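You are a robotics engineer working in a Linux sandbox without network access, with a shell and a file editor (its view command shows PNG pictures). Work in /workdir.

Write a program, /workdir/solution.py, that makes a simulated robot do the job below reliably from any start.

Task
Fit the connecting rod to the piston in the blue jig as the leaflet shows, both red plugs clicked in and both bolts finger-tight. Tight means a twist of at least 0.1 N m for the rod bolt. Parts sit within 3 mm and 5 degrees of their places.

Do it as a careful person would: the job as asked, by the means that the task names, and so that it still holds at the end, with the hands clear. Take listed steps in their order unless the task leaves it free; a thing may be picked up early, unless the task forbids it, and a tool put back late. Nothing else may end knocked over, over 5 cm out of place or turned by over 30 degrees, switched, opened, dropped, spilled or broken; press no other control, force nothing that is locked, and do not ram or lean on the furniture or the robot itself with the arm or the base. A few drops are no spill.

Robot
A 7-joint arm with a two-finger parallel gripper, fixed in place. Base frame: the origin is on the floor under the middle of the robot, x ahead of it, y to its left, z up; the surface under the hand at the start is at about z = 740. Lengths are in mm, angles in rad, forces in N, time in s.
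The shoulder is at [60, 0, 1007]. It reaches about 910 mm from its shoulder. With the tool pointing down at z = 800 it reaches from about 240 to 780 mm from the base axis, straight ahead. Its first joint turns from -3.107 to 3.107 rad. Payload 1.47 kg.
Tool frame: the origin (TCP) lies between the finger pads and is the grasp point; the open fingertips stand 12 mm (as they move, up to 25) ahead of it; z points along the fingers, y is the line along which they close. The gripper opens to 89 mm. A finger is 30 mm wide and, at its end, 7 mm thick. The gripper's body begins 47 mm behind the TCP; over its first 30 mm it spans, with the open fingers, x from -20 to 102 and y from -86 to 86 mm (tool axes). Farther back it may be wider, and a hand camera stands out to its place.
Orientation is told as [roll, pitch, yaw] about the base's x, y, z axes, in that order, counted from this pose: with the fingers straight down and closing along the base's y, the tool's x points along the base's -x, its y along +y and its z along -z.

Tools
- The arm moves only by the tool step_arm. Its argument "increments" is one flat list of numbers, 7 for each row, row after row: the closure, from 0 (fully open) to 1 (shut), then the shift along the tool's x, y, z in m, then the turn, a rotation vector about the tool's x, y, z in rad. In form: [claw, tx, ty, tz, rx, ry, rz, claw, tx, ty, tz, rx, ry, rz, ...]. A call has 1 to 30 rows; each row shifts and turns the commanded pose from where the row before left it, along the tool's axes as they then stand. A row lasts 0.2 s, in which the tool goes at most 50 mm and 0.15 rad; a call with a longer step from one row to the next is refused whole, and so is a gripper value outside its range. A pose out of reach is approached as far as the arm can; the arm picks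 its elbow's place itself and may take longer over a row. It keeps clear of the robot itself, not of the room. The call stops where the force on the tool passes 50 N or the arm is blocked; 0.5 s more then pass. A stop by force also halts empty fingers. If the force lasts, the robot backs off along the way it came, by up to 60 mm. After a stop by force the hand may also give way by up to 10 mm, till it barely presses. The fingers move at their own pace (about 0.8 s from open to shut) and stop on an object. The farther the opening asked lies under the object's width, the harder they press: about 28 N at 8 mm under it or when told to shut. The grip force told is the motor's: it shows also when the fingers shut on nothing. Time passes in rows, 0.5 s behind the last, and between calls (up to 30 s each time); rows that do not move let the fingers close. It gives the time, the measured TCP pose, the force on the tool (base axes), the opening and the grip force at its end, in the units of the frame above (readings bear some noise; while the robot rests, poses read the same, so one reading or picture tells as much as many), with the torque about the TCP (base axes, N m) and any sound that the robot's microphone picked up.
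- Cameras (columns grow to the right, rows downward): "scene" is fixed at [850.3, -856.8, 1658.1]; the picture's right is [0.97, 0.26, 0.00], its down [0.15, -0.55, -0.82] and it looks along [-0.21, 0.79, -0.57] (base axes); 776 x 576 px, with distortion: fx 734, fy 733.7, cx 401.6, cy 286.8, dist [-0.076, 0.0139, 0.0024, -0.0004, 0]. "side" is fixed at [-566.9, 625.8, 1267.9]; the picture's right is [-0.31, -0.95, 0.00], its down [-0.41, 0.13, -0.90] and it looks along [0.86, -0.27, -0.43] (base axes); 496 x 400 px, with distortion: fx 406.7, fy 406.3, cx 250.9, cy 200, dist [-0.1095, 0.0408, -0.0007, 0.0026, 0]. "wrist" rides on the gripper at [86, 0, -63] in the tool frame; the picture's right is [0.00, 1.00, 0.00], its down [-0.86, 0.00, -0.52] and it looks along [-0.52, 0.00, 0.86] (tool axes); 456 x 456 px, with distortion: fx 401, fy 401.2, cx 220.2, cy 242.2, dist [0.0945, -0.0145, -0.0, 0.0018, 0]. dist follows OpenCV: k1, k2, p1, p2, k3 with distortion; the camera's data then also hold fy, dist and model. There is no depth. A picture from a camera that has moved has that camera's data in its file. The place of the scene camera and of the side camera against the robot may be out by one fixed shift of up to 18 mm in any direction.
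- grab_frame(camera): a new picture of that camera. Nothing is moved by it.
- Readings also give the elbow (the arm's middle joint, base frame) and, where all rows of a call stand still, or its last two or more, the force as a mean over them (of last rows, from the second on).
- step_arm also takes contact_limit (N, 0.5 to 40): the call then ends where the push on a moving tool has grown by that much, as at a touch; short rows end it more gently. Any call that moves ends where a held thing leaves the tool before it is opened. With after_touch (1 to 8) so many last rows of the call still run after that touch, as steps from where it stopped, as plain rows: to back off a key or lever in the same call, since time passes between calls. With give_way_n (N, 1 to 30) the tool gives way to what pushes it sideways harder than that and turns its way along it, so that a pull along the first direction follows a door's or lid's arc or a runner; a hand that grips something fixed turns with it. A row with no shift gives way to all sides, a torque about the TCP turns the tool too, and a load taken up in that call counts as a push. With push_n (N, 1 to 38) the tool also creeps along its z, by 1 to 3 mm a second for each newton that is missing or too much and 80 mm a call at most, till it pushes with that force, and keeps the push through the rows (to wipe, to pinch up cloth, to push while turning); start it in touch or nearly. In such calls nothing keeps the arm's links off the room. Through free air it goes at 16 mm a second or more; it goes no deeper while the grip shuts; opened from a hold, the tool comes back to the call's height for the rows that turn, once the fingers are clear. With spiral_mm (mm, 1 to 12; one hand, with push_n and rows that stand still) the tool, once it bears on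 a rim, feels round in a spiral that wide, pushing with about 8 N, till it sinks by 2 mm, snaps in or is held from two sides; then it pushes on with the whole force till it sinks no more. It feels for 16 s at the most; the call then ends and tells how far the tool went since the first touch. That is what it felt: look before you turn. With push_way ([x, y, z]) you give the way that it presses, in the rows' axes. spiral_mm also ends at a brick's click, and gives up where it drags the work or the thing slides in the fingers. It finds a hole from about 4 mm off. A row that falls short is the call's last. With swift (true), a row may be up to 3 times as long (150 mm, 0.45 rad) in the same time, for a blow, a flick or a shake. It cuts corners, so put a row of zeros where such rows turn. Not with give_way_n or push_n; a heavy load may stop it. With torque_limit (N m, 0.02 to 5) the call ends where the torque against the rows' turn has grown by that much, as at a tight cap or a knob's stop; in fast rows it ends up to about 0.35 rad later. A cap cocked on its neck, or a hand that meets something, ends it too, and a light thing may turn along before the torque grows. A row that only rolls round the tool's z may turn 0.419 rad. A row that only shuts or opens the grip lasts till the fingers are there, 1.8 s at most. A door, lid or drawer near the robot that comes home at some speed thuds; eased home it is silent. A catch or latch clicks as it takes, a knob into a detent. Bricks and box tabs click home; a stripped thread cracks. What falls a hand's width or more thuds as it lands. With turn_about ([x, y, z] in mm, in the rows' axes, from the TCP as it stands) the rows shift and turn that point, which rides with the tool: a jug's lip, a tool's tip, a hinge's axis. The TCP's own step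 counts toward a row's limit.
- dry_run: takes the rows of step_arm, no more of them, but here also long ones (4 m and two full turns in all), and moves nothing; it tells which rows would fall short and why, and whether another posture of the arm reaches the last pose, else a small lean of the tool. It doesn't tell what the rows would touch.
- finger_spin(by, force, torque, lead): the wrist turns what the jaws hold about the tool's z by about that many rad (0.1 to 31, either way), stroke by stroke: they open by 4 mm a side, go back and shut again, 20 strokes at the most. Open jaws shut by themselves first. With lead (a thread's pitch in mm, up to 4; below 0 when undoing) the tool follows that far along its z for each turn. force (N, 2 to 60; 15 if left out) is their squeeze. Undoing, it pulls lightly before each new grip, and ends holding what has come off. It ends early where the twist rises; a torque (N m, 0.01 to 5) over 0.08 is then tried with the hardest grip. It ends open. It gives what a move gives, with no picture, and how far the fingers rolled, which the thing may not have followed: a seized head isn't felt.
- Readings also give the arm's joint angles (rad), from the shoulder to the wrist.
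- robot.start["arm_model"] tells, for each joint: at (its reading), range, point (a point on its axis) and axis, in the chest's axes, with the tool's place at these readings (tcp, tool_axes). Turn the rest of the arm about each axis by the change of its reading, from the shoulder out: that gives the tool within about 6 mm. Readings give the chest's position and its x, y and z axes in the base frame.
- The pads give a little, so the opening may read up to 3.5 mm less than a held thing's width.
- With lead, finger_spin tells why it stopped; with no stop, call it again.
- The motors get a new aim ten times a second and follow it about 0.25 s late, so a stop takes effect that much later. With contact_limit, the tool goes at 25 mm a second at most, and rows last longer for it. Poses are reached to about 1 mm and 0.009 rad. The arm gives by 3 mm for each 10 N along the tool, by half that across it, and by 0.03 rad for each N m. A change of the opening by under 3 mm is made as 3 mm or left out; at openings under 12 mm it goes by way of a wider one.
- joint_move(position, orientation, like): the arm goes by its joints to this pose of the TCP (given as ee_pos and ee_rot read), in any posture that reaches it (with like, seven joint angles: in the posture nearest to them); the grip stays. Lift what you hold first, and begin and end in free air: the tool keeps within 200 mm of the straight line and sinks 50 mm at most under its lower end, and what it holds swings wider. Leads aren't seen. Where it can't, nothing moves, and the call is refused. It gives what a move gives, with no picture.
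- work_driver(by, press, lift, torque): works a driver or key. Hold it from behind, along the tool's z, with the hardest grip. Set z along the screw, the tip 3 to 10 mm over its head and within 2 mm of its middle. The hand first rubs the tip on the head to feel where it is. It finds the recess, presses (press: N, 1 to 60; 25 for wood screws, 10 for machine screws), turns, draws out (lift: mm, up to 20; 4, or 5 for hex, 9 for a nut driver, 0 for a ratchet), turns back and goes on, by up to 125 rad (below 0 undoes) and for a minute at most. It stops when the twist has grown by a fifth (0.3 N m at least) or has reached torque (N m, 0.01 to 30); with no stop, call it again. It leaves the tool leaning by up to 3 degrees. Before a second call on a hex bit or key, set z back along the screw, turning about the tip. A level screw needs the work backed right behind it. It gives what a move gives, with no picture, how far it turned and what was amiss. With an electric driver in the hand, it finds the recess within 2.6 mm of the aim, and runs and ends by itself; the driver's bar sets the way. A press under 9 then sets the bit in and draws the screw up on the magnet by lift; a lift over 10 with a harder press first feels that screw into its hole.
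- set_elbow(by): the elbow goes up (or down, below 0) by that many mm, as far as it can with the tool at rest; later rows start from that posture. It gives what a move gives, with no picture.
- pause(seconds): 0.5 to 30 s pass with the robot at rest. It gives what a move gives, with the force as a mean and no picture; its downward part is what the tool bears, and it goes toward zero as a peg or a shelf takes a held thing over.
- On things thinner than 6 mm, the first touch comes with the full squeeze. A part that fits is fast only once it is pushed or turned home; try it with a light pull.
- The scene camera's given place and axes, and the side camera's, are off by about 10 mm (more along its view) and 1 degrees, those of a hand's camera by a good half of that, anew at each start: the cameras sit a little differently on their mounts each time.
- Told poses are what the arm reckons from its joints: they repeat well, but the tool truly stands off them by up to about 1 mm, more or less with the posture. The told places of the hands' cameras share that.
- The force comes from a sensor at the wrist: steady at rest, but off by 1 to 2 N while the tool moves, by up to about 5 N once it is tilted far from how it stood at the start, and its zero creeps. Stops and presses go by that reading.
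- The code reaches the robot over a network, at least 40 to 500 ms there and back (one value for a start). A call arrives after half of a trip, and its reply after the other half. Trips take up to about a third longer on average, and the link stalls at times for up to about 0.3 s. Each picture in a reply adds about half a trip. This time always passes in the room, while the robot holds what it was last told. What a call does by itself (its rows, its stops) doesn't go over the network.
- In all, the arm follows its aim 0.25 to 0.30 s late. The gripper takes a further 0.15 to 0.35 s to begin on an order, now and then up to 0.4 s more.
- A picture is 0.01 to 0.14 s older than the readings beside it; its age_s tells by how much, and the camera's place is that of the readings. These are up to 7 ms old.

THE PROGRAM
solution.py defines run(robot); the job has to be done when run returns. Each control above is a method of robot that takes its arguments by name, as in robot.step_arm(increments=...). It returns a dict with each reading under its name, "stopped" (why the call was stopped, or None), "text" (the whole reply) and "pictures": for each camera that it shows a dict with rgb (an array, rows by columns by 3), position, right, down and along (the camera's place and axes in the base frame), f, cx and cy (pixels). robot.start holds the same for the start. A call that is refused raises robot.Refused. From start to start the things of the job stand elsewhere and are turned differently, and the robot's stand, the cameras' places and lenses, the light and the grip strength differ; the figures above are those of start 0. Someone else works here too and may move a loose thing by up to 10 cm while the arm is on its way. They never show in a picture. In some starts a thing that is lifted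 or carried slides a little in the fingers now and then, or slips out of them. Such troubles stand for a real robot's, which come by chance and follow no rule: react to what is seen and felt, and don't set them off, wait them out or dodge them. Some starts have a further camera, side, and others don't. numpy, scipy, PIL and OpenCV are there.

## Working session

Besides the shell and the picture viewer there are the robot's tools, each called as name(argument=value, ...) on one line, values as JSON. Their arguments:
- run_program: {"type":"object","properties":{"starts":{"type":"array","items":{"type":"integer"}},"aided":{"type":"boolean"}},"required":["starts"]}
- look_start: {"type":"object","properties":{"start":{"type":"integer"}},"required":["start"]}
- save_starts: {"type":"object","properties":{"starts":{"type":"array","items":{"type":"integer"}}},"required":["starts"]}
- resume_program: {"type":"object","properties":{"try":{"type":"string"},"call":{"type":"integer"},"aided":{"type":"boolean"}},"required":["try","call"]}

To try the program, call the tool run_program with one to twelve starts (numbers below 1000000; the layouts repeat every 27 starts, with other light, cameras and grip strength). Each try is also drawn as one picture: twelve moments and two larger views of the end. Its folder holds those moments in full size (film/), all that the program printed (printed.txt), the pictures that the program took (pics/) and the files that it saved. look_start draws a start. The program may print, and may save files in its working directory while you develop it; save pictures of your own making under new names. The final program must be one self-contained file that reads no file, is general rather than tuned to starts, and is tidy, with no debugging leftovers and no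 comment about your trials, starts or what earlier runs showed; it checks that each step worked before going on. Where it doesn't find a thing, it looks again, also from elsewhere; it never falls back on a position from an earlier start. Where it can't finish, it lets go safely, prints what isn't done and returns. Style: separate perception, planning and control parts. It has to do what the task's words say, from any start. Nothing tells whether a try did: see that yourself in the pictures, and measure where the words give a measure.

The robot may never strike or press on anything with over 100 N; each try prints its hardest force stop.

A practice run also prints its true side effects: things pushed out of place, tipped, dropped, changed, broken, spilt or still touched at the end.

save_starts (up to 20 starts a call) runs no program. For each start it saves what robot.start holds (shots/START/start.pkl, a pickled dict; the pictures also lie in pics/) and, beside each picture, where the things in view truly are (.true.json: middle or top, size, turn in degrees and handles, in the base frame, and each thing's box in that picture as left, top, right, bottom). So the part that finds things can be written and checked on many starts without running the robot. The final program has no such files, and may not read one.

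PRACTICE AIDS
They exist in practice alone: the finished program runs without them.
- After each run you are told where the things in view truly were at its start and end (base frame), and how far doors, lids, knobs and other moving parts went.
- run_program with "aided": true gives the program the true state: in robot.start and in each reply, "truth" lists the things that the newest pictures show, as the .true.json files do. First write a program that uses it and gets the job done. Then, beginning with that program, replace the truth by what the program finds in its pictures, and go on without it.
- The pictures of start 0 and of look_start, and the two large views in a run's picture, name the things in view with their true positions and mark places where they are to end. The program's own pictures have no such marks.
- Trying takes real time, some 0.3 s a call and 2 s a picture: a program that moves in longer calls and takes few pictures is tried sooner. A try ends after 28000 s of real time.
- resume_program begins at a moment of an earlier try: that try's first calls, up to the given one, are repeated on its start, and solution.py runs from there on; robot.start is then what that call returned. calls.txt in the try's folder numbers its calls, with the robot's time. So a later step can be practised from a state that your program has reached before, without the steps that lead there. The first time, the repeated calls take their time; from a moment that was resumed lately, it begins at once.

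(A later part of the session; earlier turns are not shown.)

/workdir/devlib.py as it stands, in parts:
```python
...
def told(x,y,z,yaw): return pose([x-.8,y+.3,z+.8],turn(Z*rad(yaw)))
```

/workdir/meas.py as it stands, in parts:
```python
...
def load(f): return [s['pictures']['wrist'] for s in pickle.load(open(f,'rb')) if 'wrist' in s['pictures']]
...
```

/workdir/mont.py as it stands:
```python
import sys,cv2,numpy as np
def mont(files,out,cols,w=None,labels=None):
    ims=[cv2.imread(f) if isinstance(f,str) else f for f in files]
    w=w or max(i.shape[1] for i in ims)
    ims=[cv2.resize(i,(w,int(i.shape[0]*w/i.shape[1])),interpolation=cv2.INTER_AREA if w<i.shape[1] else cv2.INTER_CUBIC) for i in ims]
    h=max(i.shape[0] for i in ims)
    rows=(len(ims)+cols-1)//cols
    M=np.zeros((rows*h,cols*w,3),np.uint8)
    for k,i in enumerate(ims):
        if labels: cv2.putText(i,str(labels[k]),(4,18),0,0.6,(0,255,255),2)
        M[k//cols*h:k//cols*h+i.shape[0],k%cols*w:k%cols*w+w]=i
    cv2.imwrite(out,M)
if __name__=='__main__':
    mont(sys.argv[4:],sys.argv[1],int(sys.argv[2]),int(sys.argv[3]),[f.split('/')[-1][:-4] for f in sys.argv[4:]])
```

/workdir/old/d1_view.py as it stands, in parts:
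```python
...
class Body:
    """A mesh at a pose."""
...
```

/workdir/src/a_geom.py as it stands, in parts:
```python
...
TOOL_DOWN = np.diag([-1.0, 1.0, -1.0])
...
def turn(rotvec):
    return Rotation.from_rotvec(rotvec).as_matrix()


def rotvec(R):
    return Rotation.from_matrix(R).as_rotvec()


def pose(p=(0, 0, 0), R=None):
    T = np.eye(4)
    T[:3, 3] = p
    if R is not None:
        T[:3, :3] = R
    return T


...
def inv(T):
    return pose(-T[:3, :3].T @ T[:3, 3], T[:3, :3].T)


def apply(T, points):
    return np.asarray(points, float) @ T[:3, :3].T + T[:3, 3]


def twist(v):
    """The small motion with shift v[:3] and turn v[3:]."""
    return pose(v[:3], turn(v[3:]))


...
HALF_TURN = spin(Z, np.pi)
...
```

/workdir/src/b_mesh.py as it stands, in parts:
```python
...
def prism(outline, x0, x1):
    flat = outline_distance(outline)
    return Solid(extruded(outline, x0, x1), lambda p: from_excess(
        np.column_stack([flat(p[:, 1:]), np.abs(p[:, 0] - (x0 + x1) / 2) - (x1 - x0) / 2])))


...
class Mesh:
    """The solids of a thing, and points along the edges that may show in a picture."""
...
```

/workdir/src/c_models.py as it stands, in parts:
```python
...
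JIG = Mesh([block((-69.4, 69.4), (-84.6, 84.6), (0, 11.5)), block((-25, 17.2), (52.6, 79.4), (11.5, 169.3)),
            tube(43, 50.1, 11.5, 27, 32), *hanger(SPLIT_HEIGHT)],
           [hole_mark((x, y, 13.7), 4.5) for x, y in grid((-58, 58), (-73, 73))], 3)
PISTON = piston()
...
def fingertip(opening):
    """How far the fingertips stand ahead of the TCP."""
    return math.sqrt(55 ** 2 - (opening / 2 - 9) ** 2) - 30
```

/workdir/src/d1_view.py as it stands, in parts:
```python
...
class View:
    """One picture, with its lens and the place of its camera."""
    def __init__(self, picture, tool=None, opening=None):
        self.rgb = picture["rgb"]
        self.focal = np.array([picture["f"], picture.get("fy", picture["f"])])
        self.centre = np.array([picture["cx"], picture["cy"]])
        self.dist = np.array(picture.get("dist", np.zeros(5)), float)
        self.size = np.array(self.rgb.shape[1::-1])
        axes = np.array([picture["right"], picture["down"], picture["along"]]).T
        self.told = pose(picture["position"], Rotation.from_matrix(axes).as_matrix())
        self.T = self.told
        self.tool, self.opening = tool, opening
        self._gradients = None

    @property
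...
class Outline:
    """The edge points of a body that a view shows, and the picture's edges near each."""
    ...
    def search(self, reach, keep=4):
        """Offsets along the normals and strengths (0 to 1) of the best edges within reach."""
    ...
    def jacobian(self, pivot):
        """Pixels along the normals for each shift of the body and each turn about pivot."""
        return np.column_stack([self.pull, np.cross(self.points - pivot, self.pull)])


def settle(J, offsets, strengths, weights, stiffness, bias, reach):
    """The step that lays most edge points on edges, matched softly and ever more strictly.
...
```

View /workdir/start0/pics/000_scene.png

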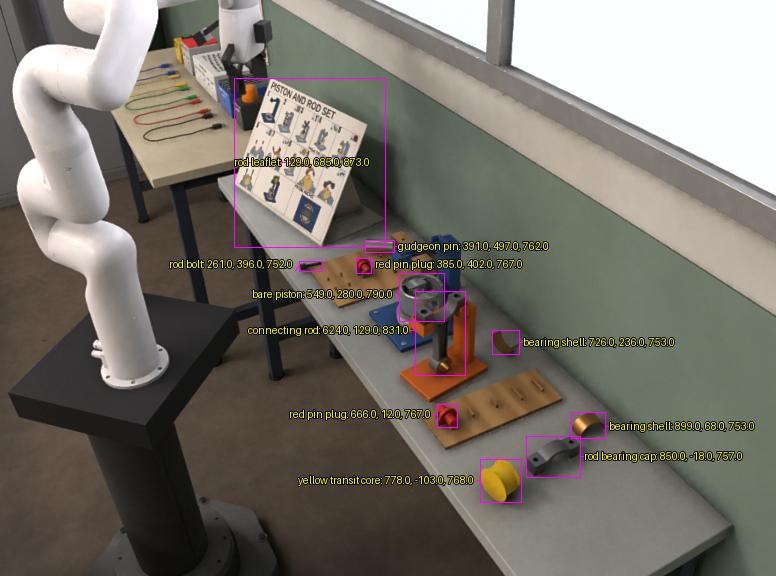

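```bash
cd /workdir; cat e10.py; echo ------; cat e9.py; echo -----; cat m10.py; cat fitdims.py; python -c "
import pickle,numpy as np
np.set_printoptions(precision=3,suppress=True)
print(pickle.load(open('jig1.pkl','rb')));print(pickle.load(open('jig4.pkl','rb')))"; ls runs
```

```text
J1=pose([636.4745212301948, -89.65601466006504, 740.9805985658871],turn(Z*-1.569197184075342))
def run(robot):
    global J
    s=Dev(robot)
    if robot.start['ee_pos'][1]>0: J=J1
    s.jump(down(J,[0,0,330])); s.grip(0)
    x=440 if robot.start['ee_pos'][1]<0 else 60
    def probe(tag,G,d,op):
        s.grip(op); s.jump(shifted(G,Z*120)) if G[2,3]<900 else s.jump(G); s.go(G,step=20,contact_limit=6); s.by(d,3,contact_limit=3); still(s); rep(s,tag); L('      ',s.d['text'][:0],(inv(J)@s.T)[:3,:3].ravel()); s.go(G,step=20); s.by([0,0,120 if G[2,3]<900 else 1],30)
    if x==440:
        probe('tip tilt45',down(J,[x,100,60],az=-90+40,tilt=0)@spin(Y,0),[0,70,0],0) if 0 else None
        probe('camera',down(J,[x-60,30,100],az=90),[0,60,0],0)
        probe('knuckle0',down(J,[x-60,70,100],az=0),[0,60,0],0)
        probe('knuckle24',down(J,[x-60,70,100],az=0),[0,60,0],24)
        probe('knuckle89',down(J,[x-60,50,100],az=0),[0,60,0],88)
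        probe('tip lean45',down(J,[x-60,110,100],az=0,lean=-45),[0,70,0],0)
        probe('knuckle lean20',down(J,[x-60,90,100],az=0,lean=-20),[0,70,0],24)
        probe('diag',down(J,[x-60,70,100],az=-45),[0,70,0],24)
        probe('back',down(J,[x-60,80,100],az=-90+25),[0,70,0],24)
    else:
        probe('tip lean45',down(J,[-130,110,200],az=180,lean=45),[0,70,0],0)
        probe('camera',down(J,[-130,10,200],az=90),[0,70,0],0)
------
def run(robot):
    s=Dev(robot)
    s.jump(down(J,[0,0,330])); s.grip(40)
    S=pose([459.9,-187,740.8],turn(Z*rad(-99)))
    s.jump(down(S,[0,0,260])); s.go(down(S,[0,0,185])); s.err(); s.go(down(S,[0,0,159.5]),step=3,contact_limit=8); s.err()
    s.grip(0); s.by([0,0,25],5)
    s.go(down(S,[0,0,350]),step=20); s.go(down(J,[0,0,350]),step=20)
    s.go(down(J,[0,0,250]),step=15,contact_limit=8); s.err()
    s.go(down(J,[0,0,182]),step=3,contact_limit=8); rep(s,'in')
    s.grip(40); s.by([0,0,80])
    P=pose([462.2,96.1,762],turn(Z*rad(112+180)))
    H=inv(s.pick(down(P,[-30,0,16],az=180,tilt=20),42))@P
    at=lambda x: J@pose([x,0,60.7])@inv(H)
    s.jump(shifted(at(-85),Z*200)); s.go(at(-85),step=30); s.err(); s.snap(tag='pin')
    s.go(at(-33),step=1.5,contact_limit=10); rep(s,'pin in')
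    s.grip(42); s.by([-50,0,0],20); s.grip(6)
    s.go(down(J,[-110,0,60.7-3+12.2],az=180,tilt=35),step=10); s.snap(tag='push')
    s.go(down(J,[-32-26.2-2,0,60.7-3+12.2],az=180,tilt=35),step=2,contact_limit=15); rep(s,'pushed'); s.by([-30,0,0]); s.snap(tag='push'); s.by([0,0,200])
    P=told(447,174,767,79+180)@pose([-3,0,0])
    H=inv(s.pick(down(P,[-26.2,0,12.5],az=180,tilt=20),30))@P
    at=lambda x: J@pose([x,0,60.7])@inv(H)
    s.jump(shifted(at(-75),Z*200)); s.go(at(-75),step=30); s.snap(tag='plug')
    s.go(at(-50),step=1.5,contact_limit=10); rep(s,'plug in'); L(apply(inv(J),(s.T@H)[:3,3])); s.snap(tag='plug')
    s.trace([1.5,0,0],16,'plugL',30); s.snap(tag='plug')
    s.by([-3,0,0]); s.grip(30); s.by([-30,0,0],10); s.snap(tag='plug'); s.by([0,0,200])
    P=told(411,-304,767,81)@pose([-3,0,0])
    H=inv(s.pick(down(P@spin(X,rad(-15)),[-18.5,0,15],az=0),30))@P@spin(X,rad(-15))
    at=lambda x: J@pose([x,0,60.7])@spin(X,rad(55))@spin(Z,np.pi)@inv(H)
    s.jump(shifted(at(70),J[:3,:3]@[0,-100,200])); s.go(shifted(at(70),J[:3,:3]@[0,-70,30]),step=20,contact_limit=10); s.go(at(70),step=5,contact_limit=10); rep(s,'before'); s.snap(tag='plug')
    s.go(at(50),step=1.5,contact_limit=10); rep(s,'plug in'); L(apply(inv(J),(s.T@H)[:3,3])); s.snap(tag='plug')
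    s.trace([-1.5,0,0],16,'plugR',35); s.snap(tag='plug')
    s.by([3,0,0]); s.grip(30); s.by([0,-70,40],10); s.snap(tag='plug'); s.by([0,0,200])
    s.jump(down(J,[0,-110,200],az=-100,tilt=15)); s.snap(tag='end')
    s.save()
-----
exec(open('m8.py').read().split("plug=lambda")[0])
import meas,json,os
def O(v,F,*a,**k):
    c=dict(rgb=np.clip(255*(v.rgb/255.)**.6,0,255).astype(np.uint8),f=v.focal[0],fy=v.focal[1],cx=v.centre[0],cy=v.centre[1],dist=v.dist); return meas.ortho(c,inv(F)@v.T,*a,**k)
def cradle(p,F):
    return [apply(F,x) for s in(1,-1) for x in (block((p['a0'],p['a1']),(s*p['ay0'],s*p['ay1']),(8,p['ah'])),block((p['b0'],p['b1']),(s*p['by0'],s*p['by1']),(8,p['bh'])))]+[apply(F,block((p['c0'],p['c1']),(-p['cy'],p['cy']),(8,p['ch'])))]
cp=dict(a0=0,a1=5,ay0=13,ay1=17,ah=22,b0=15,b1=21,by0=7,by1=11,bh=24,c0=-20,c1=-14,cy=3,ch=19)
def wide(p):
    return Mesh([block((-85,85),(-120,120),(0,8)),block((-p['bx'],p['bx']),(p['y0'],p['y1']),(8,38))]+[lathe([(0,8),(p['pr'],8),(p['pr'],p['ph']),(0,p['ph'])],12)+[s*p['px'],p['py'],0] for s in(1,-1)]+
      [block((x-p['w'],x+p['w']),(y-p['d'],y+p['d']),(8,p['h'])) for x in(p['x0'],p['x1']) for y in (p['u0'],p['u1'])]+cradle(p,pose([0,p['cy0'],0])),[hole_mark((s*p['hx'],100,38),p['hr']) for s in(1,-1)],spacing=2)
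def narrow(p):
    return Mesh([block((-45,45),(-120,120),(0,8))]+[block((-p[w],p[w]),(p[y]-p['d'],p[y]+p['d']),(8,p[h])) for w,y,h in (('w0','y0','h0'),('w0','y1','h0'),('w1','y2','h1'),('w1','y3','h1'))]+cradle(p,pose([0,p['cy0'],0],turn(Z*np.pi))),spacing=2)
go('wide',wide,dict(bx=70,y0=86,y1=114,pr=3.5,ph=15,px=35,py=40,w=3,d=2,h=20,x0=-10,x1=30,u0=-69,u1=-101,cy0=-20,hx=36,hr=4.5,**cp),[[P([466,176,740],-94),V6[24:30]],[P([620,110,740],-94),T1('plugL')+T1('sleeve')+T1('bolts')+T1('pin')[1:]]],reaches=(6,4,3,2))
go('narrow',narrow,dict(w0=16,w1=10,y0=97,y1=53,y2=4,y3=-44,d=2,h0=16,h1=16,cy0=-90,**cp),[[P([500,-309,740],-92),V6[12:17]+V6[18:20]+V7[23:25]],[P([610,-371,740],-96),T1('plugR')]],reaches=(6,4,3,2))
F=T1('fingers')
o=[O(F[5],F[5].tool,[0,F[5].opening/2,0],X,Z,(-25,25),(-20,30),8,5),O(F[4],F[4].tool,[0,F[4].opening/2,0],X,Z,(-25,25),(-20,30),8,5),O(F[0],F[0].tool,[15,0,0],Y,Z,(-25,25),(-20,30),8,5),O(F[2],F[2].tool,[15,0,0],Y,Z,(-10,40),(-20,30),8,5)]
mont(ims+o,'v/a.png',4,480)
print([v.opening for v in F])
# room edges drawn over scene pictures
out=[]
for i in (4,22,3,5):
    d=pickle.load(open(f'shots/{i}/start.pkl','rb')); v=View(d['pictures']['scene']); t=[x for x in json.load(open(f'shots/{i}/pics/000_scene.true.json'))['things'] if x['name']=='bare piston'][0]
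    J=pose([*t['centre'][:2],740],turn(Z*rad(t['yaw']))); im=v.rgb[...,::-1].copy(); print(i,apply(inv(J),v.position).round())
    for (y,z,col) in ((158,0,(0,255,0)),(-172,0,(0,255,0)),(160,400,(0,0,255)),(160,500,(0,255,255)),(160,600,(255,0,0)),(120,500,(255,0,255))):
        for p in v.project(apply(J,[(x,y,z) for x in range(-900,800,25)])): cv2.circle(im,tuple(int(q) for q in p),1,col,-1)
    for x in (-900,-800,-700,600,700): cv2.putText(im,str(x),tuple(int(q) for q in v.project(apply(J,[x,0,0]))),0,.35,(0,0,255))
    out.append(im)
mont(out,'v/b.png',2)
# offline: refine model dimensions, body pose and camera mount from pictures
exec(''.join(open(n+'.py').read() for n in ('src/a_geom','old/b_mesh','old/d1_view')))
import pickle,time
from mont import mont
np.set_printoptions(precision=2,suppress=True,linewidth=170)
def views_of(f,D=np.eye(4)):
    V=[]
    for s in pickle.load(open(f,'rb')):
        if 'wrist' in s['pictures']:
            d=s['pose']; v=View(s['pictures']['wrist'],pose(d['ee_pos'],Rotation.from_euler('xyz',d['ee_rot']).as_matrix()@TOOL_DOWN),d['opening']); v.T=v.told@D; v.tag=s.get('tag'); V.append(v)
    return V
def nearest_pts(m,m2,idx):
    if len(m.points)==len(m2.points): return m2.points[idx]-m.points[idx]
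    return None
def fitdims(make,par,free,sets,D=None,others=lambda v:[],posesig=(5,5,5,.05,.05,.05),reaches=(5,3,2,2),perview=0,sig=3.):
    """sets: list of [T, views]"""
    par=dict(par); p0=dict(par)
    for reach in reaches:
        m=make(par); dm=[]
        for k in free:
            for e in (2e-3,-2e-3):
                m2=make({**par,k:par[k]+e})
                if len(m2.points)==len(m.points) and np.abs(m2.points-m.points).max()<.05: dm.append((m2.points-m.points)/e); break
            else: dm.append(0*m.points); print('stuck',k)
        dm=np.array(dm).reshape(len(free),len(m.points),3)
        nv=sum(len(s[1]) for s in sets); n=len(free)+6*len(sets)+6+(3*nv if perview else 0)
        Js=[];O=[];S=[];W=[]; iv=0
        for si,(T,views) in enumerate(sets):
            for v in views:
                o=Outline(v,Body(m,T),others(v)); of,st=o.search(reach); Jm=np.zeros((len(of),n))
                Jm[:,:len(free)]=np.einsum('knj,nj->nk',dm[:,o.index]@T[:3,:3].T,o.pull)
                c=len(free)+6*si; Jm[:,c:c+6]=o.jacobian(T[:3,3]); c=len(free)+6*len(sets)
                if D is not None: Jm[:,c:c+6]=-(o.jacobian(v.position).reshape(-1,2,3)@v.T[:3,:3]).reshape(-1,6)
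                if perview: Jm[:,c+6+3*iv:c+9+3*iv]=o.pull
                iv+=1; Js.append(Jm);O.append(of);S.append(st);W.append(o.weights)
        sg=np.r_[[sig]*len(free),list(posesig)*len(sets),[10]*3,[.03]*3,[perview]*(3*nv if perview else 0)]
        Jm,O,S,W=map(np.concatenate,(Js,O,S,W))
        step,H=settle(Jm,O,S,W,np.diag(1/sg**2),0,reach)
        for i,k in enumerate(free): par[k]+=step[i]
        for si,s in enumerate(sets):
            c=len(free)+6*si; s[0]=pose(s[0][:3,3]+step[c:c+3],turn(step[c+3:c+6])@s[0][:3,:3])
        c=len(free)+6*len(sets)
        if D is not None:
            D=D@twist(step[c:c+6])
            for s in sets:
                for v in s[1]: v.T=v.told@D
        miss=np.abs(O-(Jm@step)[:,None]); sc=(W*(S*(miss<.8)).max(1)).sum()/W.sum()
    sd=np.sqrt(np.diag(np.linalg.inv(H+np.diag(1/sg**2))))
    print('score %.3f'%sc,' '.join('%s=%.2f(%.2f)'%(k,par[k],sd[i]) for i,k in enumerate(free)))
    for s in sets: print('  pose',s[0][:3,3],np.degrees(Rotation.from_matrix(s[0][:3,:3]).as_euler('xyz')))
    if perview: print('  perview rms',np.sqrt(np.mean(step[c+6:].reshape(-1,3)**2,0)))
    if D is not None: print('  D',D[:3,3],np.degrees(rotvec(D[:3,:3])))
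    return par,D
def overlay(v,bodies,others=(),size=640,box=None,pad=12,draw=True):
    os_=[Outline(v,b,[*others,*[x for x in bodies if x is not b]]) for b in bodies]
    uv=np.concatenate([o.uv for o in os_]) if box is None else v.project(box)
    if not len(uv): return np.zeros((size,size,3),np.uint8)
    c=(uv.min(0)+uv.max(0))/2; r=(uv.max(0)-uv.min(0)).max()/2+pad; s=size/(2*r)
    M=np.array([[-s,0,size/2+s*c[0]],[0,-s,size/2+s*c[1]]])
    im=cv2.warpAffine(v.rgb[...,::-1].copy(),M,(size,size),flags=cv2.INTER_CUBIC); im=np.clip(255*(im/255.)**0.75,0,255).astype(np.uint8)
    if draw:
      for o in os_:
        for p in o.uv@M[:,:2].T+M[:,2]: cv2.circle(im,(int(p[0]*8),int(p[1]*8)),8,(0,255,0),-1,cv2.LINE_AA,3)
    return im
(array([[ 1.   ,  0.003,  0.002,  0.723],
       [-0.003,  1.   ,  0.006, -0.662],
       [-0.002, -0.006,  1.   , -0.62 ],
       [ 0.   ,  0.   ,  0.   ,  1.   ]]), array([[  0.002,   1.   ,  -0.001, 636.475],
       [ -1.   ,   0.002,   0.002, -89.656],
       [  0.002,   0.001,   1.   , 740.981],
       [  0.   ,   0.   ,   0.   ,   1.   ]]))
({'px': np.float64(69.41308256112232), 'py': np.float64(84.62088410995233), 'pz': np.float64(11.131135666909405), 'qx0': np.float64(-24.954536083208108), 'qx1': np.float64(17.17936231359143), 'qy0': np.float64(52.58146834600314), 'qy1': np.float64(79.42921346233024), 'qz': np.float64(168.95465804874448), 'ri': np.float64(42.941695160466494), 'ro': np.float64(50.138872854513295), 'rz': np.float64(26.66569244497345), 'Pi': np.float64(39.30040456311372), 'Po': np.float64(42.626851002650355), 'Pz': 88, 'bx': np.float64(-25.845227766634025), 'w': np.float64(17.976354250079492), 'ye': np.float64(51.7995272881008), 'bz0': np.float64(146.57761784059096), 'bz1': np.float64(161.46512276347022), 'yi': np.float64(30.202694201547008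), 'lz0': np.float64(158.47795030356997), 'lz': np.float64(170.26592615401185), 'yw': np.float64(45.985108243280415), 'top': np.float64(180.84139317310516), 'yc': np.float64(48.94828662271713), 'zc': np.float64(176.86094334711578), 'xw': np.float64(12.553604986410177), 'xc': np.float64(15.508770166228839), 'sy0': np.float64(32.193264312168964), 'sy1': np.float64(45.76594986452785), 'sz': np.float64(13.355086009734535), 'sr': np.float64(4.455392410244715), 'hx': 43, 'hr': np.float64(15.045641640107066), 'hz': np.float64(56.75794444197775)}, array([[ 1.   , -0.007,  0.011, -1.062],
       [ 0.007,  1.   , -0.007,  0.289],
       [-0.011,  0.007,  1.   , 18.741],
       [ 0.   ,  0.   ,  0.   ,  1.   ]]), array([[  0.   ,   1.   ,   0.002, 484.762],
       [ -1.   ,   0.   ,  -0.001, -39.052],
       [ -0.001,  -0.002,   1.   , 741.014],
       [  0.   ,   0.   ,   0.   ,   1.   ]]))
002_start1
004_start1
005_start1
006_start4
007_start4
008_start1
009_start4
010_start4
011_start4
012_start4
013_start4
014_start4
015_start1
015_start4
```

```bash
cd /workdir; python - <<'E'
import json
for t in json.load(open('shots/1/pics/000_scene.true.json'))['things']: print(t)
E
cat mont.py; ls pics v | head -60
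```

```text
{'name': 'connecting rod', 'centre': [687.0, -236.0, 831.0], 'size': [24.0, 91.0, 154.0], 'yaw': -75.0, 'tilt': 0, 'foot_top_z': [754.0, 908.0], 'box': [358, 275, 377, 349]}
{'name': 'rod bearing cap', 'centre': [507.0, -143.0, 757.0], 'size': [24.0, 91.0, 34.0], 'yaw': -137.0, 'tilt': 0, 'foot_top_z': [740.0, 774.0], 'box': [260, 382, 314, 416]}
{'name': 'bare piston', 'centre': [636.0, -90.0, 790.0], 'size': [86.0, 86.0, 76.0], 'yaw': -90.0, 'tilt': 0, 'foot_top_z': [752.0, 828.0], 'box': [272, 309, 318, 358]}
{'name': 'gudgeon pin', 'centre': [584.0, 182.0, 761.0], 'size': [64.0, 27.0, 27.0], 'yaw': -88.0, 'tilt': 0, 'foot_top_z': [748.0, 775.0], 'box': [166, 328, 197, 344]}
{'name': 'bearing shell', 'centre': [753.0, -464.0, 753.0], 'size': [24.0, 53.0, 26.0], 'yaw': 173.0, 'tilt': 0, 'foot_top_z': [740.0, 766.0], 'box': [468, 339, 494, 359]}
{'name': 'bearing shell', 'centre': [678.0, -453.0, 753.0], 'size': [24.0, 53.0, 26.0], 'yaw': -98.0, 'tilt': 180, 'foot_top_z': [740.0, 766.0], 'box': [460, 362, 479, 386]}
{'name': 'yellow transit core', 'centre': [604.0, -482.0, 768.0], 'size': [32.0, 56.0, 56.0], 'yaw': 36.0, 'tilt': 0, 'foot_top_z': [740.0, 796.0], 'box': [463, 379, 499, 415]}
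{'name': 'dowel sleeve', 'centre': [515.0, -11.0, 748.0], 'size': [12.0, 11.0, 16.0], 'yaw': -128.0, 'tilt': 0, 'foot_top_z': [740.0, 756.0], 'box': [229, 376, 237, 386]}
{'name': 'dowel sleeve', 'centre': [516.0, 146.0, 756.0], 'size': [12.0, 11.0, 16.0], 'yaw': -11.0, 'tilt': 0, 'foot_top_z': [748.0, 764.0], 'box': [167, 355, 176, 365]}
{'name': 'red pin plug', 'centre': [600.0, 108.0, 767.0], 'size': [32.0, 32.0, 46.0], 'yaw': 79.0, 'tilt': 90, 'foot_top_z': [751.0, 783.0], 'box': [202, 328, 221, 343]}
{'name': 'red pin plug', 'centre': [520.0, -362.0, 767.0], 'size': [32.0, 32.0, 46.0], 'yaw': 84.0, 'tilt': 90, 'foot_top_z': [751.0, 783.0], 'box': [389, 407, 417, 428]}
{'name': 'rod bolt', 'centre': [700.0, 167.0, 755.0], 'size': [17.0, 17.0, 49.0], 'yaw': 76.0, 'tilt': 83, 'foot_top_z': [743.0, 766.0], 'box': [216, 309, 231, 317]}
{'name': 'rod bolt', 'centre': [671.0, 121.0, 755.0], 'size': [17.0, 17.0, 49.0], 'yaw': 138.0, 'tilt': 83, 'foot_top_z': [743.0, 766.0], 'box': [218, 315, 240, 327]}
{'name': 'rod leaflet', 'centre': [623.0, 454.0, 873.0], 'size': [420.0, 193.0, 265.0], 'yaw': -95.0, 'tilt': 0, 'foot_top_z': [740.0, 1005.0], 'box': [33, 196, 203, 357]}
import sys,cv2,numpy as np
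def mont(files,out,cols,w=None,labels=None):
    ims=[cv2.imread(f) if isinstance(f,str) else f for f in files]
    w=w or max(i.shape[1] for i in ims)
    ims=[cv2.resize(i,(w,int(i.shape[0]*w/i.shape[1])),interpolation=cv2.INTER_AREA if w<i.shape[1] else cv2.INTER_CUBIC) for i in ims]
    h=max(i.shape[0] for i in ims)
    rows=(len(ims)+cols-1)//cols
    M=np.zeros((rows*h,cols*w,3),np.uint8)
    for k,i in enumerate(ims):
        if labels: cv2.putText(i,str(labels[k]),(4,18),0,0.6,(0,255,255),2)
        M[k//cols*h:k//cols*h+i.shape[0],k%cols*w:k%cols*w+w]=i
    cv2.imwrite(out,M)
if __name__=='__main__':
    mont(sys.argv[4:],sys.argv[1],int(sys.argv[2]),int(sys.argv[3]),[f.split('/')[-1][:-4] for f in sys.argv[4:]])
pics:

v:
a.png
b.png
sc0.png
sc12.png
```

```bash
cd /workdir; cat > lib.py <<'E'
# offline development helpers
import time,json,pickle,sys,glob,os
ORDER=sorted(glob.glob('/workdir/src/*.py'))
exec(compile(''.join(open(n).read() for n in ORDER),'ALL','exec'))
exec(open('/workdir/truthlib.py').read())
from mont import mont
np.set_printoptions(precision=2,suppress=True,linewidth=170)
def views_of(f,D=np.eye(4)):
    V=[]
    for s in pickle.load(open(f,'rb')):
        if 'wrist' in s['pictures']:
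            d=s['pose']; v=View(s['pictures']['wrist'],pose(d['ee_pos'],Rotation.from_euler('xyz',d['ee_rot']).as_matrix()@TOOL_DOWN),d['opening']); v.T=v.told@D; v.tag=s.get('tag'); V.append(v)
    return V
def bgr(v,g=.75): return np.clip(255*(v.rgb[...,::-1]/255.)**g,0,255).astype(np.uint8)
def overlay(v,bodies,others=(),size=640,crop=True,pad=12,draw=True):
    os_=[Outline(v,b,[*others,*[x for x in bodies if x is not b]]) for b in bodies]
    uv=np.concatenate([o.uv for o in os_]) if crop else np.array([[pad,pad],v.size-pad])
    if not len(uv): uv=np.array([[pad,pad],v.size-pad])
    c=(uv.min(0)+uv.max(0))/2; r=(uv.max(0)-uv.min(0)).max()/2+pad; s=size/(2*r)
    g=-1 if v.T[2,1]>0 else 1
    M=np.array([[g*s,0,size/2-g*s*c[0]],[0,g*s,size/2-g*s*c[1]]])
    im=cv2.warpAffine(bgr(v),M,(size,size),flags=cv2.INTER_CUBIC)
    if draw:
      for o in os_:
        for p in o.uv@M[:,:2].T+M[:,2]: cv2.circle(im,(int(p[0]*8),int(p[1]*8)),7,(0,255,0),-1,cv2.LINE_AA,3)
    return im
E
python - <<'E'
exec(open('/workdir/lib.py').read())
D,J=pickle.load(open('jig1.pkl','rb'))
V=views_of('runs/008_start1/shots.pkl',D); print([v.tag for v in V])
V6=views_of('runs/006_start4/shots.pkl')
mont([bgr(v) for v in V[::3]]+[bgr(v) for v in V6[::6]],'v/a.png',5,380)
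E
```

```text
['fingers', 'fingers', 'fingers', 'fingers', 'fingers', 'fingers', 'fingers', 'jig', 'jig', 'jig', 'jig', 'jig', 'jig', 'jig', 'jig', 'jig', 'jig', 'jig', 'jig', 'stand', 'stand', 'core', 'arch', 'plugR', 'plugR', 'plugR', 'plugR', 'plugR', 'cap', 'cap', 'cap', 'cap', 'cap', 'pin', 'pin', 'pin', 'pin', 'bolts', 'bolts', 'bolts', 'sleeve', 'sleeve', 'sleeve', 'sleeve', 'plugL', 'plugL', 'plugL']
```

View /workdir/v/a.png

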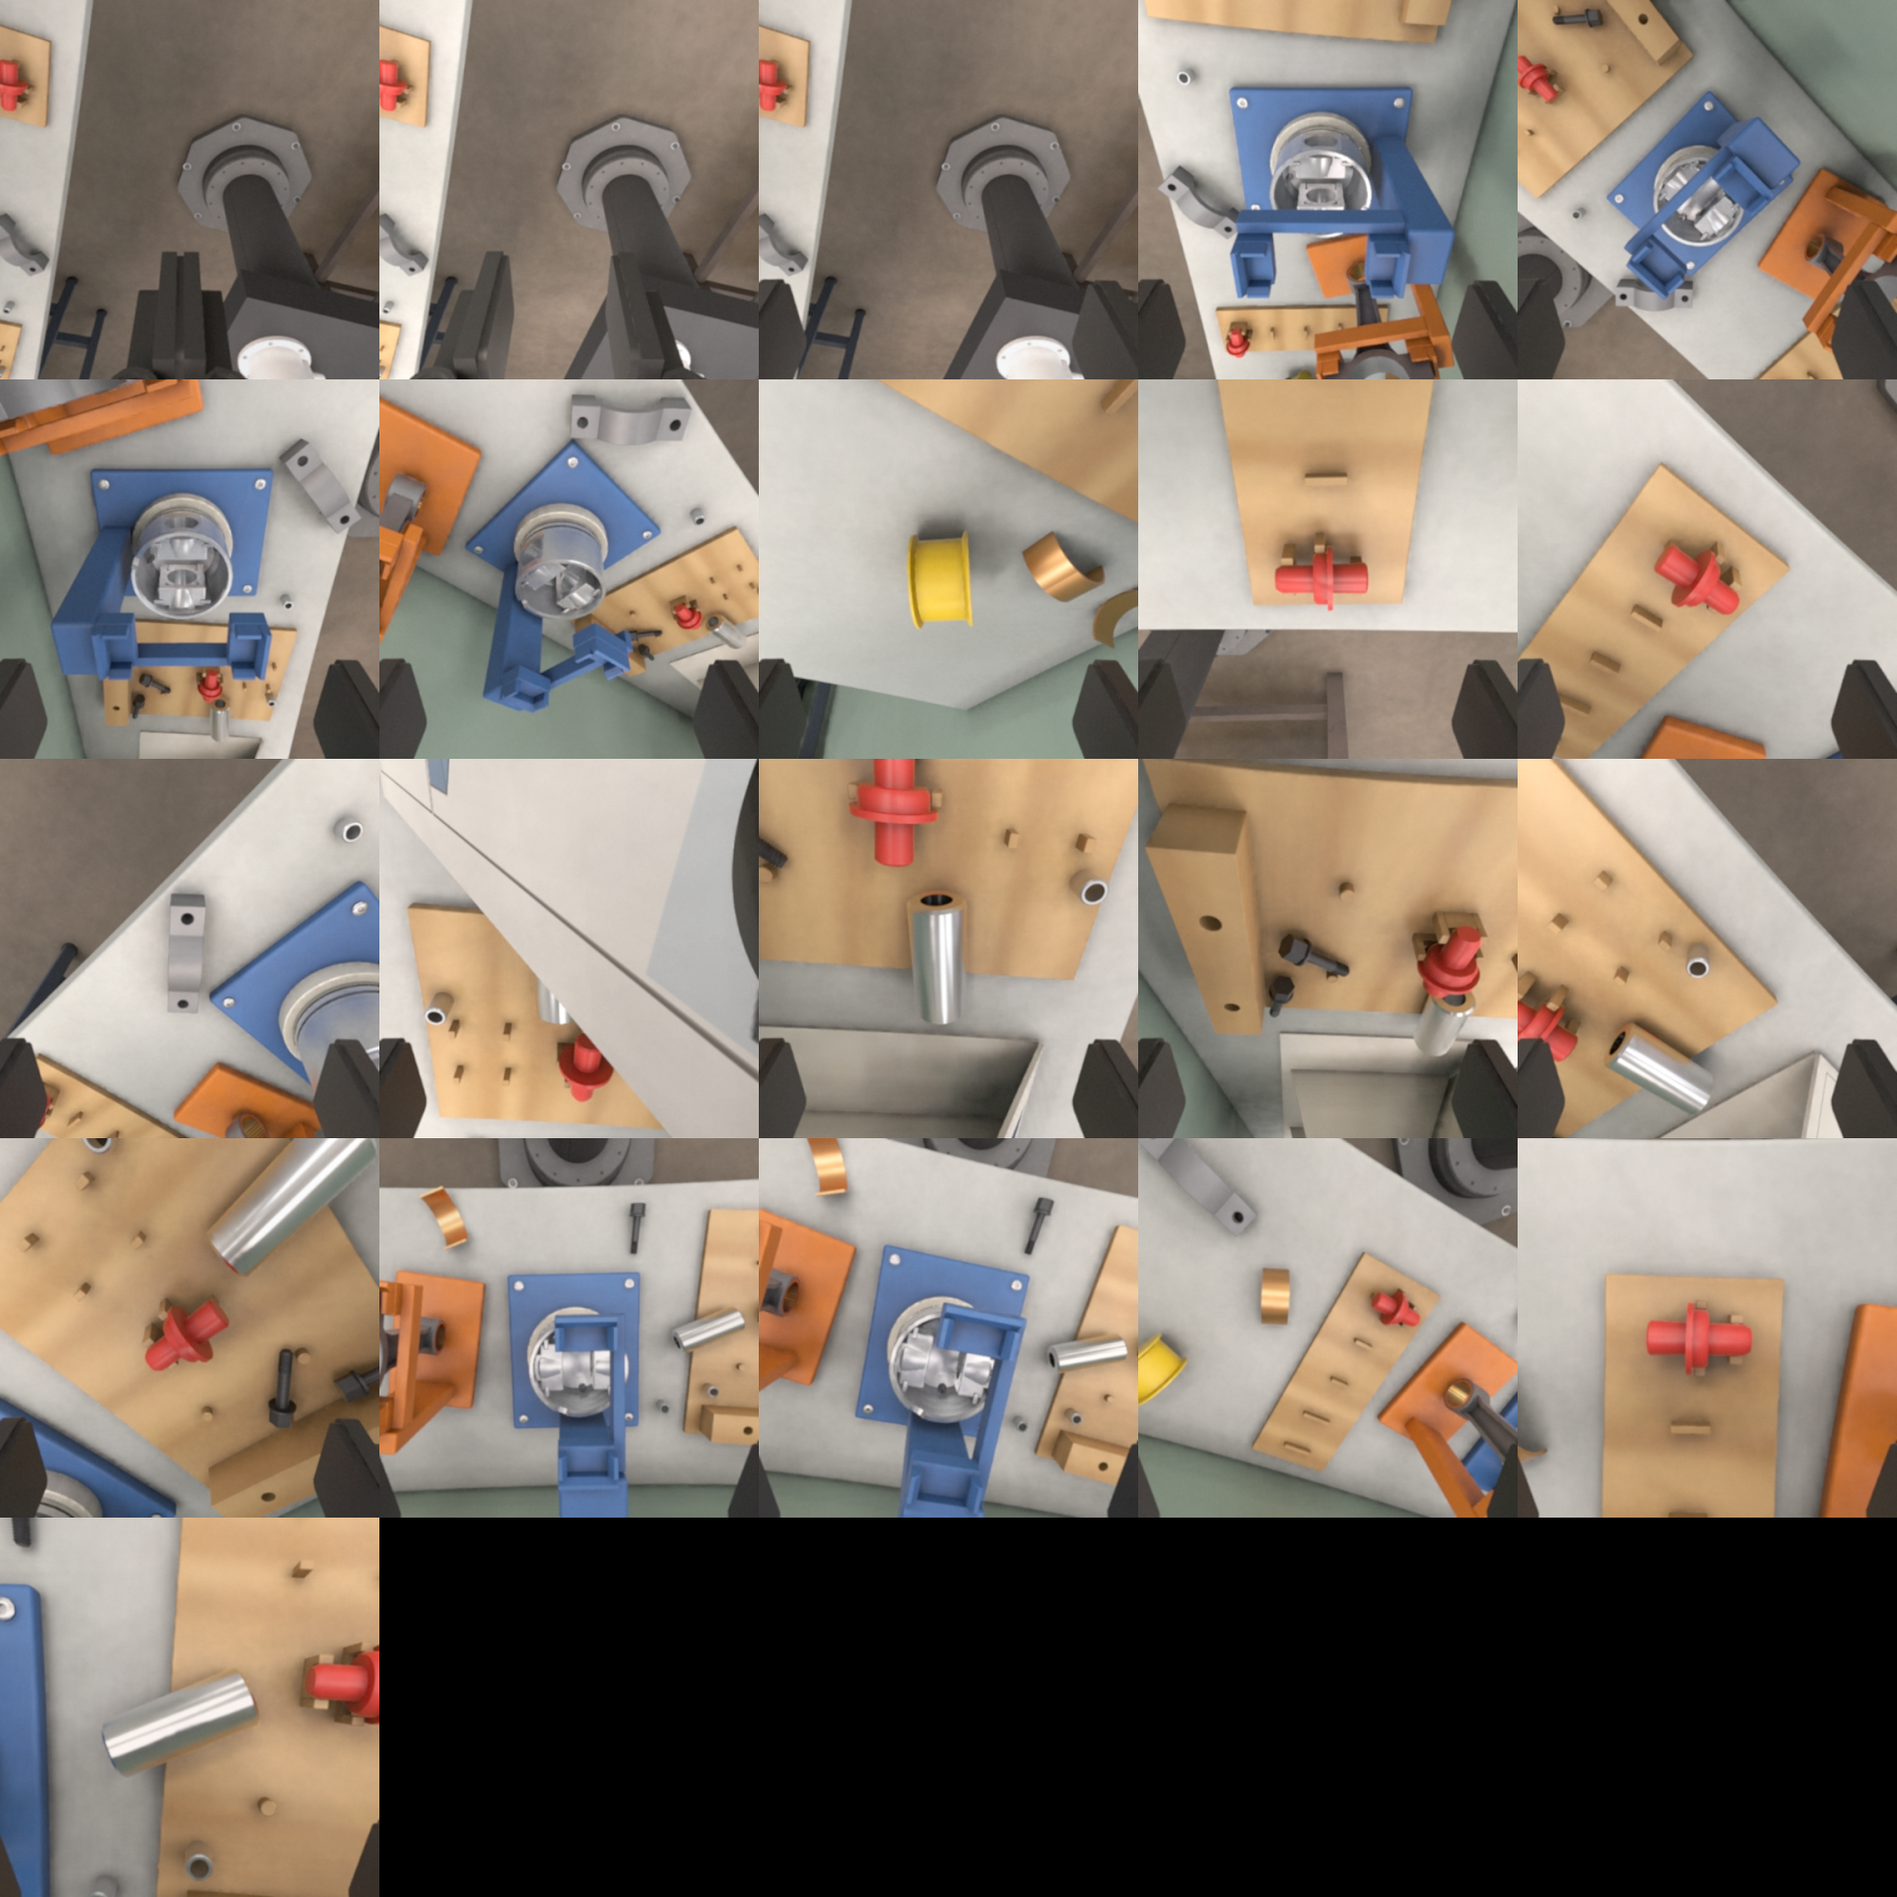

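```bash
cd /workdir; cat >> src/c_models.py <<'E'
FINGER = Mesh([prism([(0, -50), (22, -50), (12.5, -43), (12.5, -18), (7.2, -17), (7.2, 0), (0, 0)], -15.4, 15.4)])


def fingers(tool, opening):
    return [Body(FINGER, tool @ side @ pose((0, opening / 2, fingertip(opening)))) for side in (np.eye(4), HALF_TURN)]


E
cat > src/d2_fit.py <<'E'
def outlines_of(body, views, others):
    return [Outline(view, body, [*others, *view.fingers]) for view in views]


def drift(T, origin, pivot):
    """The shift of pivot, a point of the body, and the turn that lead from origin to T."""
    return np.concatenate([apply(T, pivot) - apply(origin, pivot), rotvec(T[:3, :3] @ origin[:3, :3].T)])


def stepped(T, step, pivot):
    R = turn(step[3:]) @ T[:3, :3]
    return pose(apply(T, pivot) + step[:3] - R @ pivot, R)


def fitted(body, views, others, spreads, reaches, axes=np.eye(3), expected=None):
    """The pose in which the body's edges lie best on those of the views.

    spreads tell how far it may be from the expected pose, along and about the given axes.
    """
    mesh, T = body.mesh, body.T
    expected = T if expected is None else expected
    both = np.kron(np.eye(2), axes)
    stiffness = both @ np.diag(1 / np.square(spreads)) @ both.T
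    for reach in reaches:
        outlines = outlines_of(Body(mesh, T), views, others)
        rows = [(o.jacobian(apply(T, mesh.middle)), *o.search(reach), o.weights) for o in outlines]
        step, _ = settle(*map(np.concatenate, zip(*rows)), stiffness,
                         stiffness @ drift(T, expected, mesh.middle), reach)
        T = stepped(T, step, mesh.middle)
    return T


def evidence(body, views, others, tolerance=1.2):
    """The share of the body's edges that the views bear out, and the length of those that they should show."""
    borne, length = 0.0, 0.0
    for outline in outlines_of(body, views, others):
        offsets, strengths = outline.search(tolerance + 0.5)
        if len(offsets):
            borne += outline.weights @ (strengths * np.exp(-0.5 * (offsets / tolerance) ** 2)).max(1)
            length += outline.weights.sum()
    return borne / max(length, 1.0), length


def calibrated(mount, jig, views, reaches):
    """The correction to the wrist camera's place and the jig's pose that best explain the views."""
    stiffness = np.diag(1 / np.square([30, 30, 3, 0.002, 0.002, 0.2, 6, 6, 12, 0.012, 0.012, 0.012]))
    expected = jig
    for reach in reaches:
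        rows = []
        for view in views:
            view.T = view.told @ mount
            outline = Outline(view, Body(JIG, jig), [Body(PISTON, jig), *view.fingers])
            of_camera = outline.jacobian(view.position) @ np.kron(np.eye(2), view.T[:3, :3])
            rows.append((np.column_stack([outline.jacobian(jig[:3, 3]), -of_camera]),
                         *outline.search(reach), outline.weights))
        so_far = np.concatenate([drift(jig, expected, np.zeros(3)), drift(mount, np.eye(4), np.zeros(3))])
        step, _ = settle(*map(np.concatenate, zip(*rows)), stiffness, stiffness @ so_far, reach)
        jig, mount = stepped(jig, step[:6], np.zeros(3)), mount @ twist(step[6:])
    for view in views:
        view.T = view.told @ mount
    return mount, jig


E
python - <<'E'
import re
s=open('/workdir/src/d1_view.py').read()
s=s.replace("""        self.tool, self.opening = tool, opening
""","""        self.tool, self.opening = tool, opening
        self.fingers = [] if tool is None else fingers(tool, opening)
""")
open('/workdir/src/d1_view.py','w').write(s)
E
python - <<'E'
exec(open('/workdir/lib.py').read())
D,J=pickle.load(open('jig1.pkl','rb'))
V=views_of('runs/008_start1/shots.pkl',D)
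F=[v for v in V if v.tag=='fingers']
ims=[]
for v in F:
    fs=v.fingers; v.fingers=[]
    T=[inv(f.T)@fitted(f,[v],[g for g in fs if g is not f],[2,2,2,.001,.001,.001],[5,3,2]) for f in fs]
    print(v.opening,[t[:3,3] for t in T],evidence(fs[0],[v],fs[1:]))
    ims.append(overlay(v,fs,size=480))
D4,J4=pickle.load(open('jig4.pkl','rb'))[1:]
V=views_of('runs/014_start4/shots.pkl',D4)
for v in V[:5]:
    fs=v.fingers
    T=[inv(f.T)@fitted(f,[v],[g for g in fs if g is not f],[2,2,2,.001,.001,.001],[5,3,2]) for f in fs]
    print(v.opening,[t[:3,3] for t in T])
    ims.append(overlay(v,fs,size=480))
mont(ims,'v/a.png',4,480)
E
```

```text
0.0 [array([ 2.42, -0.8 , -3.97]), array([ 5.89, -0.01,  4.82])] (np.float64(0.09557834418354996), np.float64(90.88866036223196))
13.9 [array([-2.31,  0.46,  0.66]), array([3.62, 0.18, 2.24])] (np.float64(0.37988675604887767), np.float64(130.16967856624322))
24.1 [array([-5.42,  0.96,  4.62]), array([ 1.09, -0.11, -0.72])] (np.float64(0.258062317567078), np.float64(131.48544816529875))
34.0 [array([-1.12,  0.46, -0.97]), array([-2.59, -0.6 , -3.9 ])] (np.float64(0.22893582890937503), np.float64(131.16847823806197))
50.0 [array([-3.92,  1.42,  2.68]), array([-0.14, -0.21, -2.12])] (np.float64(0.18498177551465114), np.float64(130.5717137750208))
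70.0 [array([-4.13,  1.96,  2.59]), array([ 0.86,  0.31, -0.33])] (np.float64(0.18302355914444782), np.float64(114.63476678823213))
88.7 [array([-3.96,  2.51,  1.79]), array([-1.96, -0.67, -2.58])] (np.float64(0.15464632204491213), np.float64(82.76679368501439))Traceback (most recent call last):
  File "<stdin>", line 12, in <module>
  File "<string>", line 10, in views_of
FileNotFoundError: [Errno 2] No such file or directory: 'runs/014_start4/shots.pkl'
```

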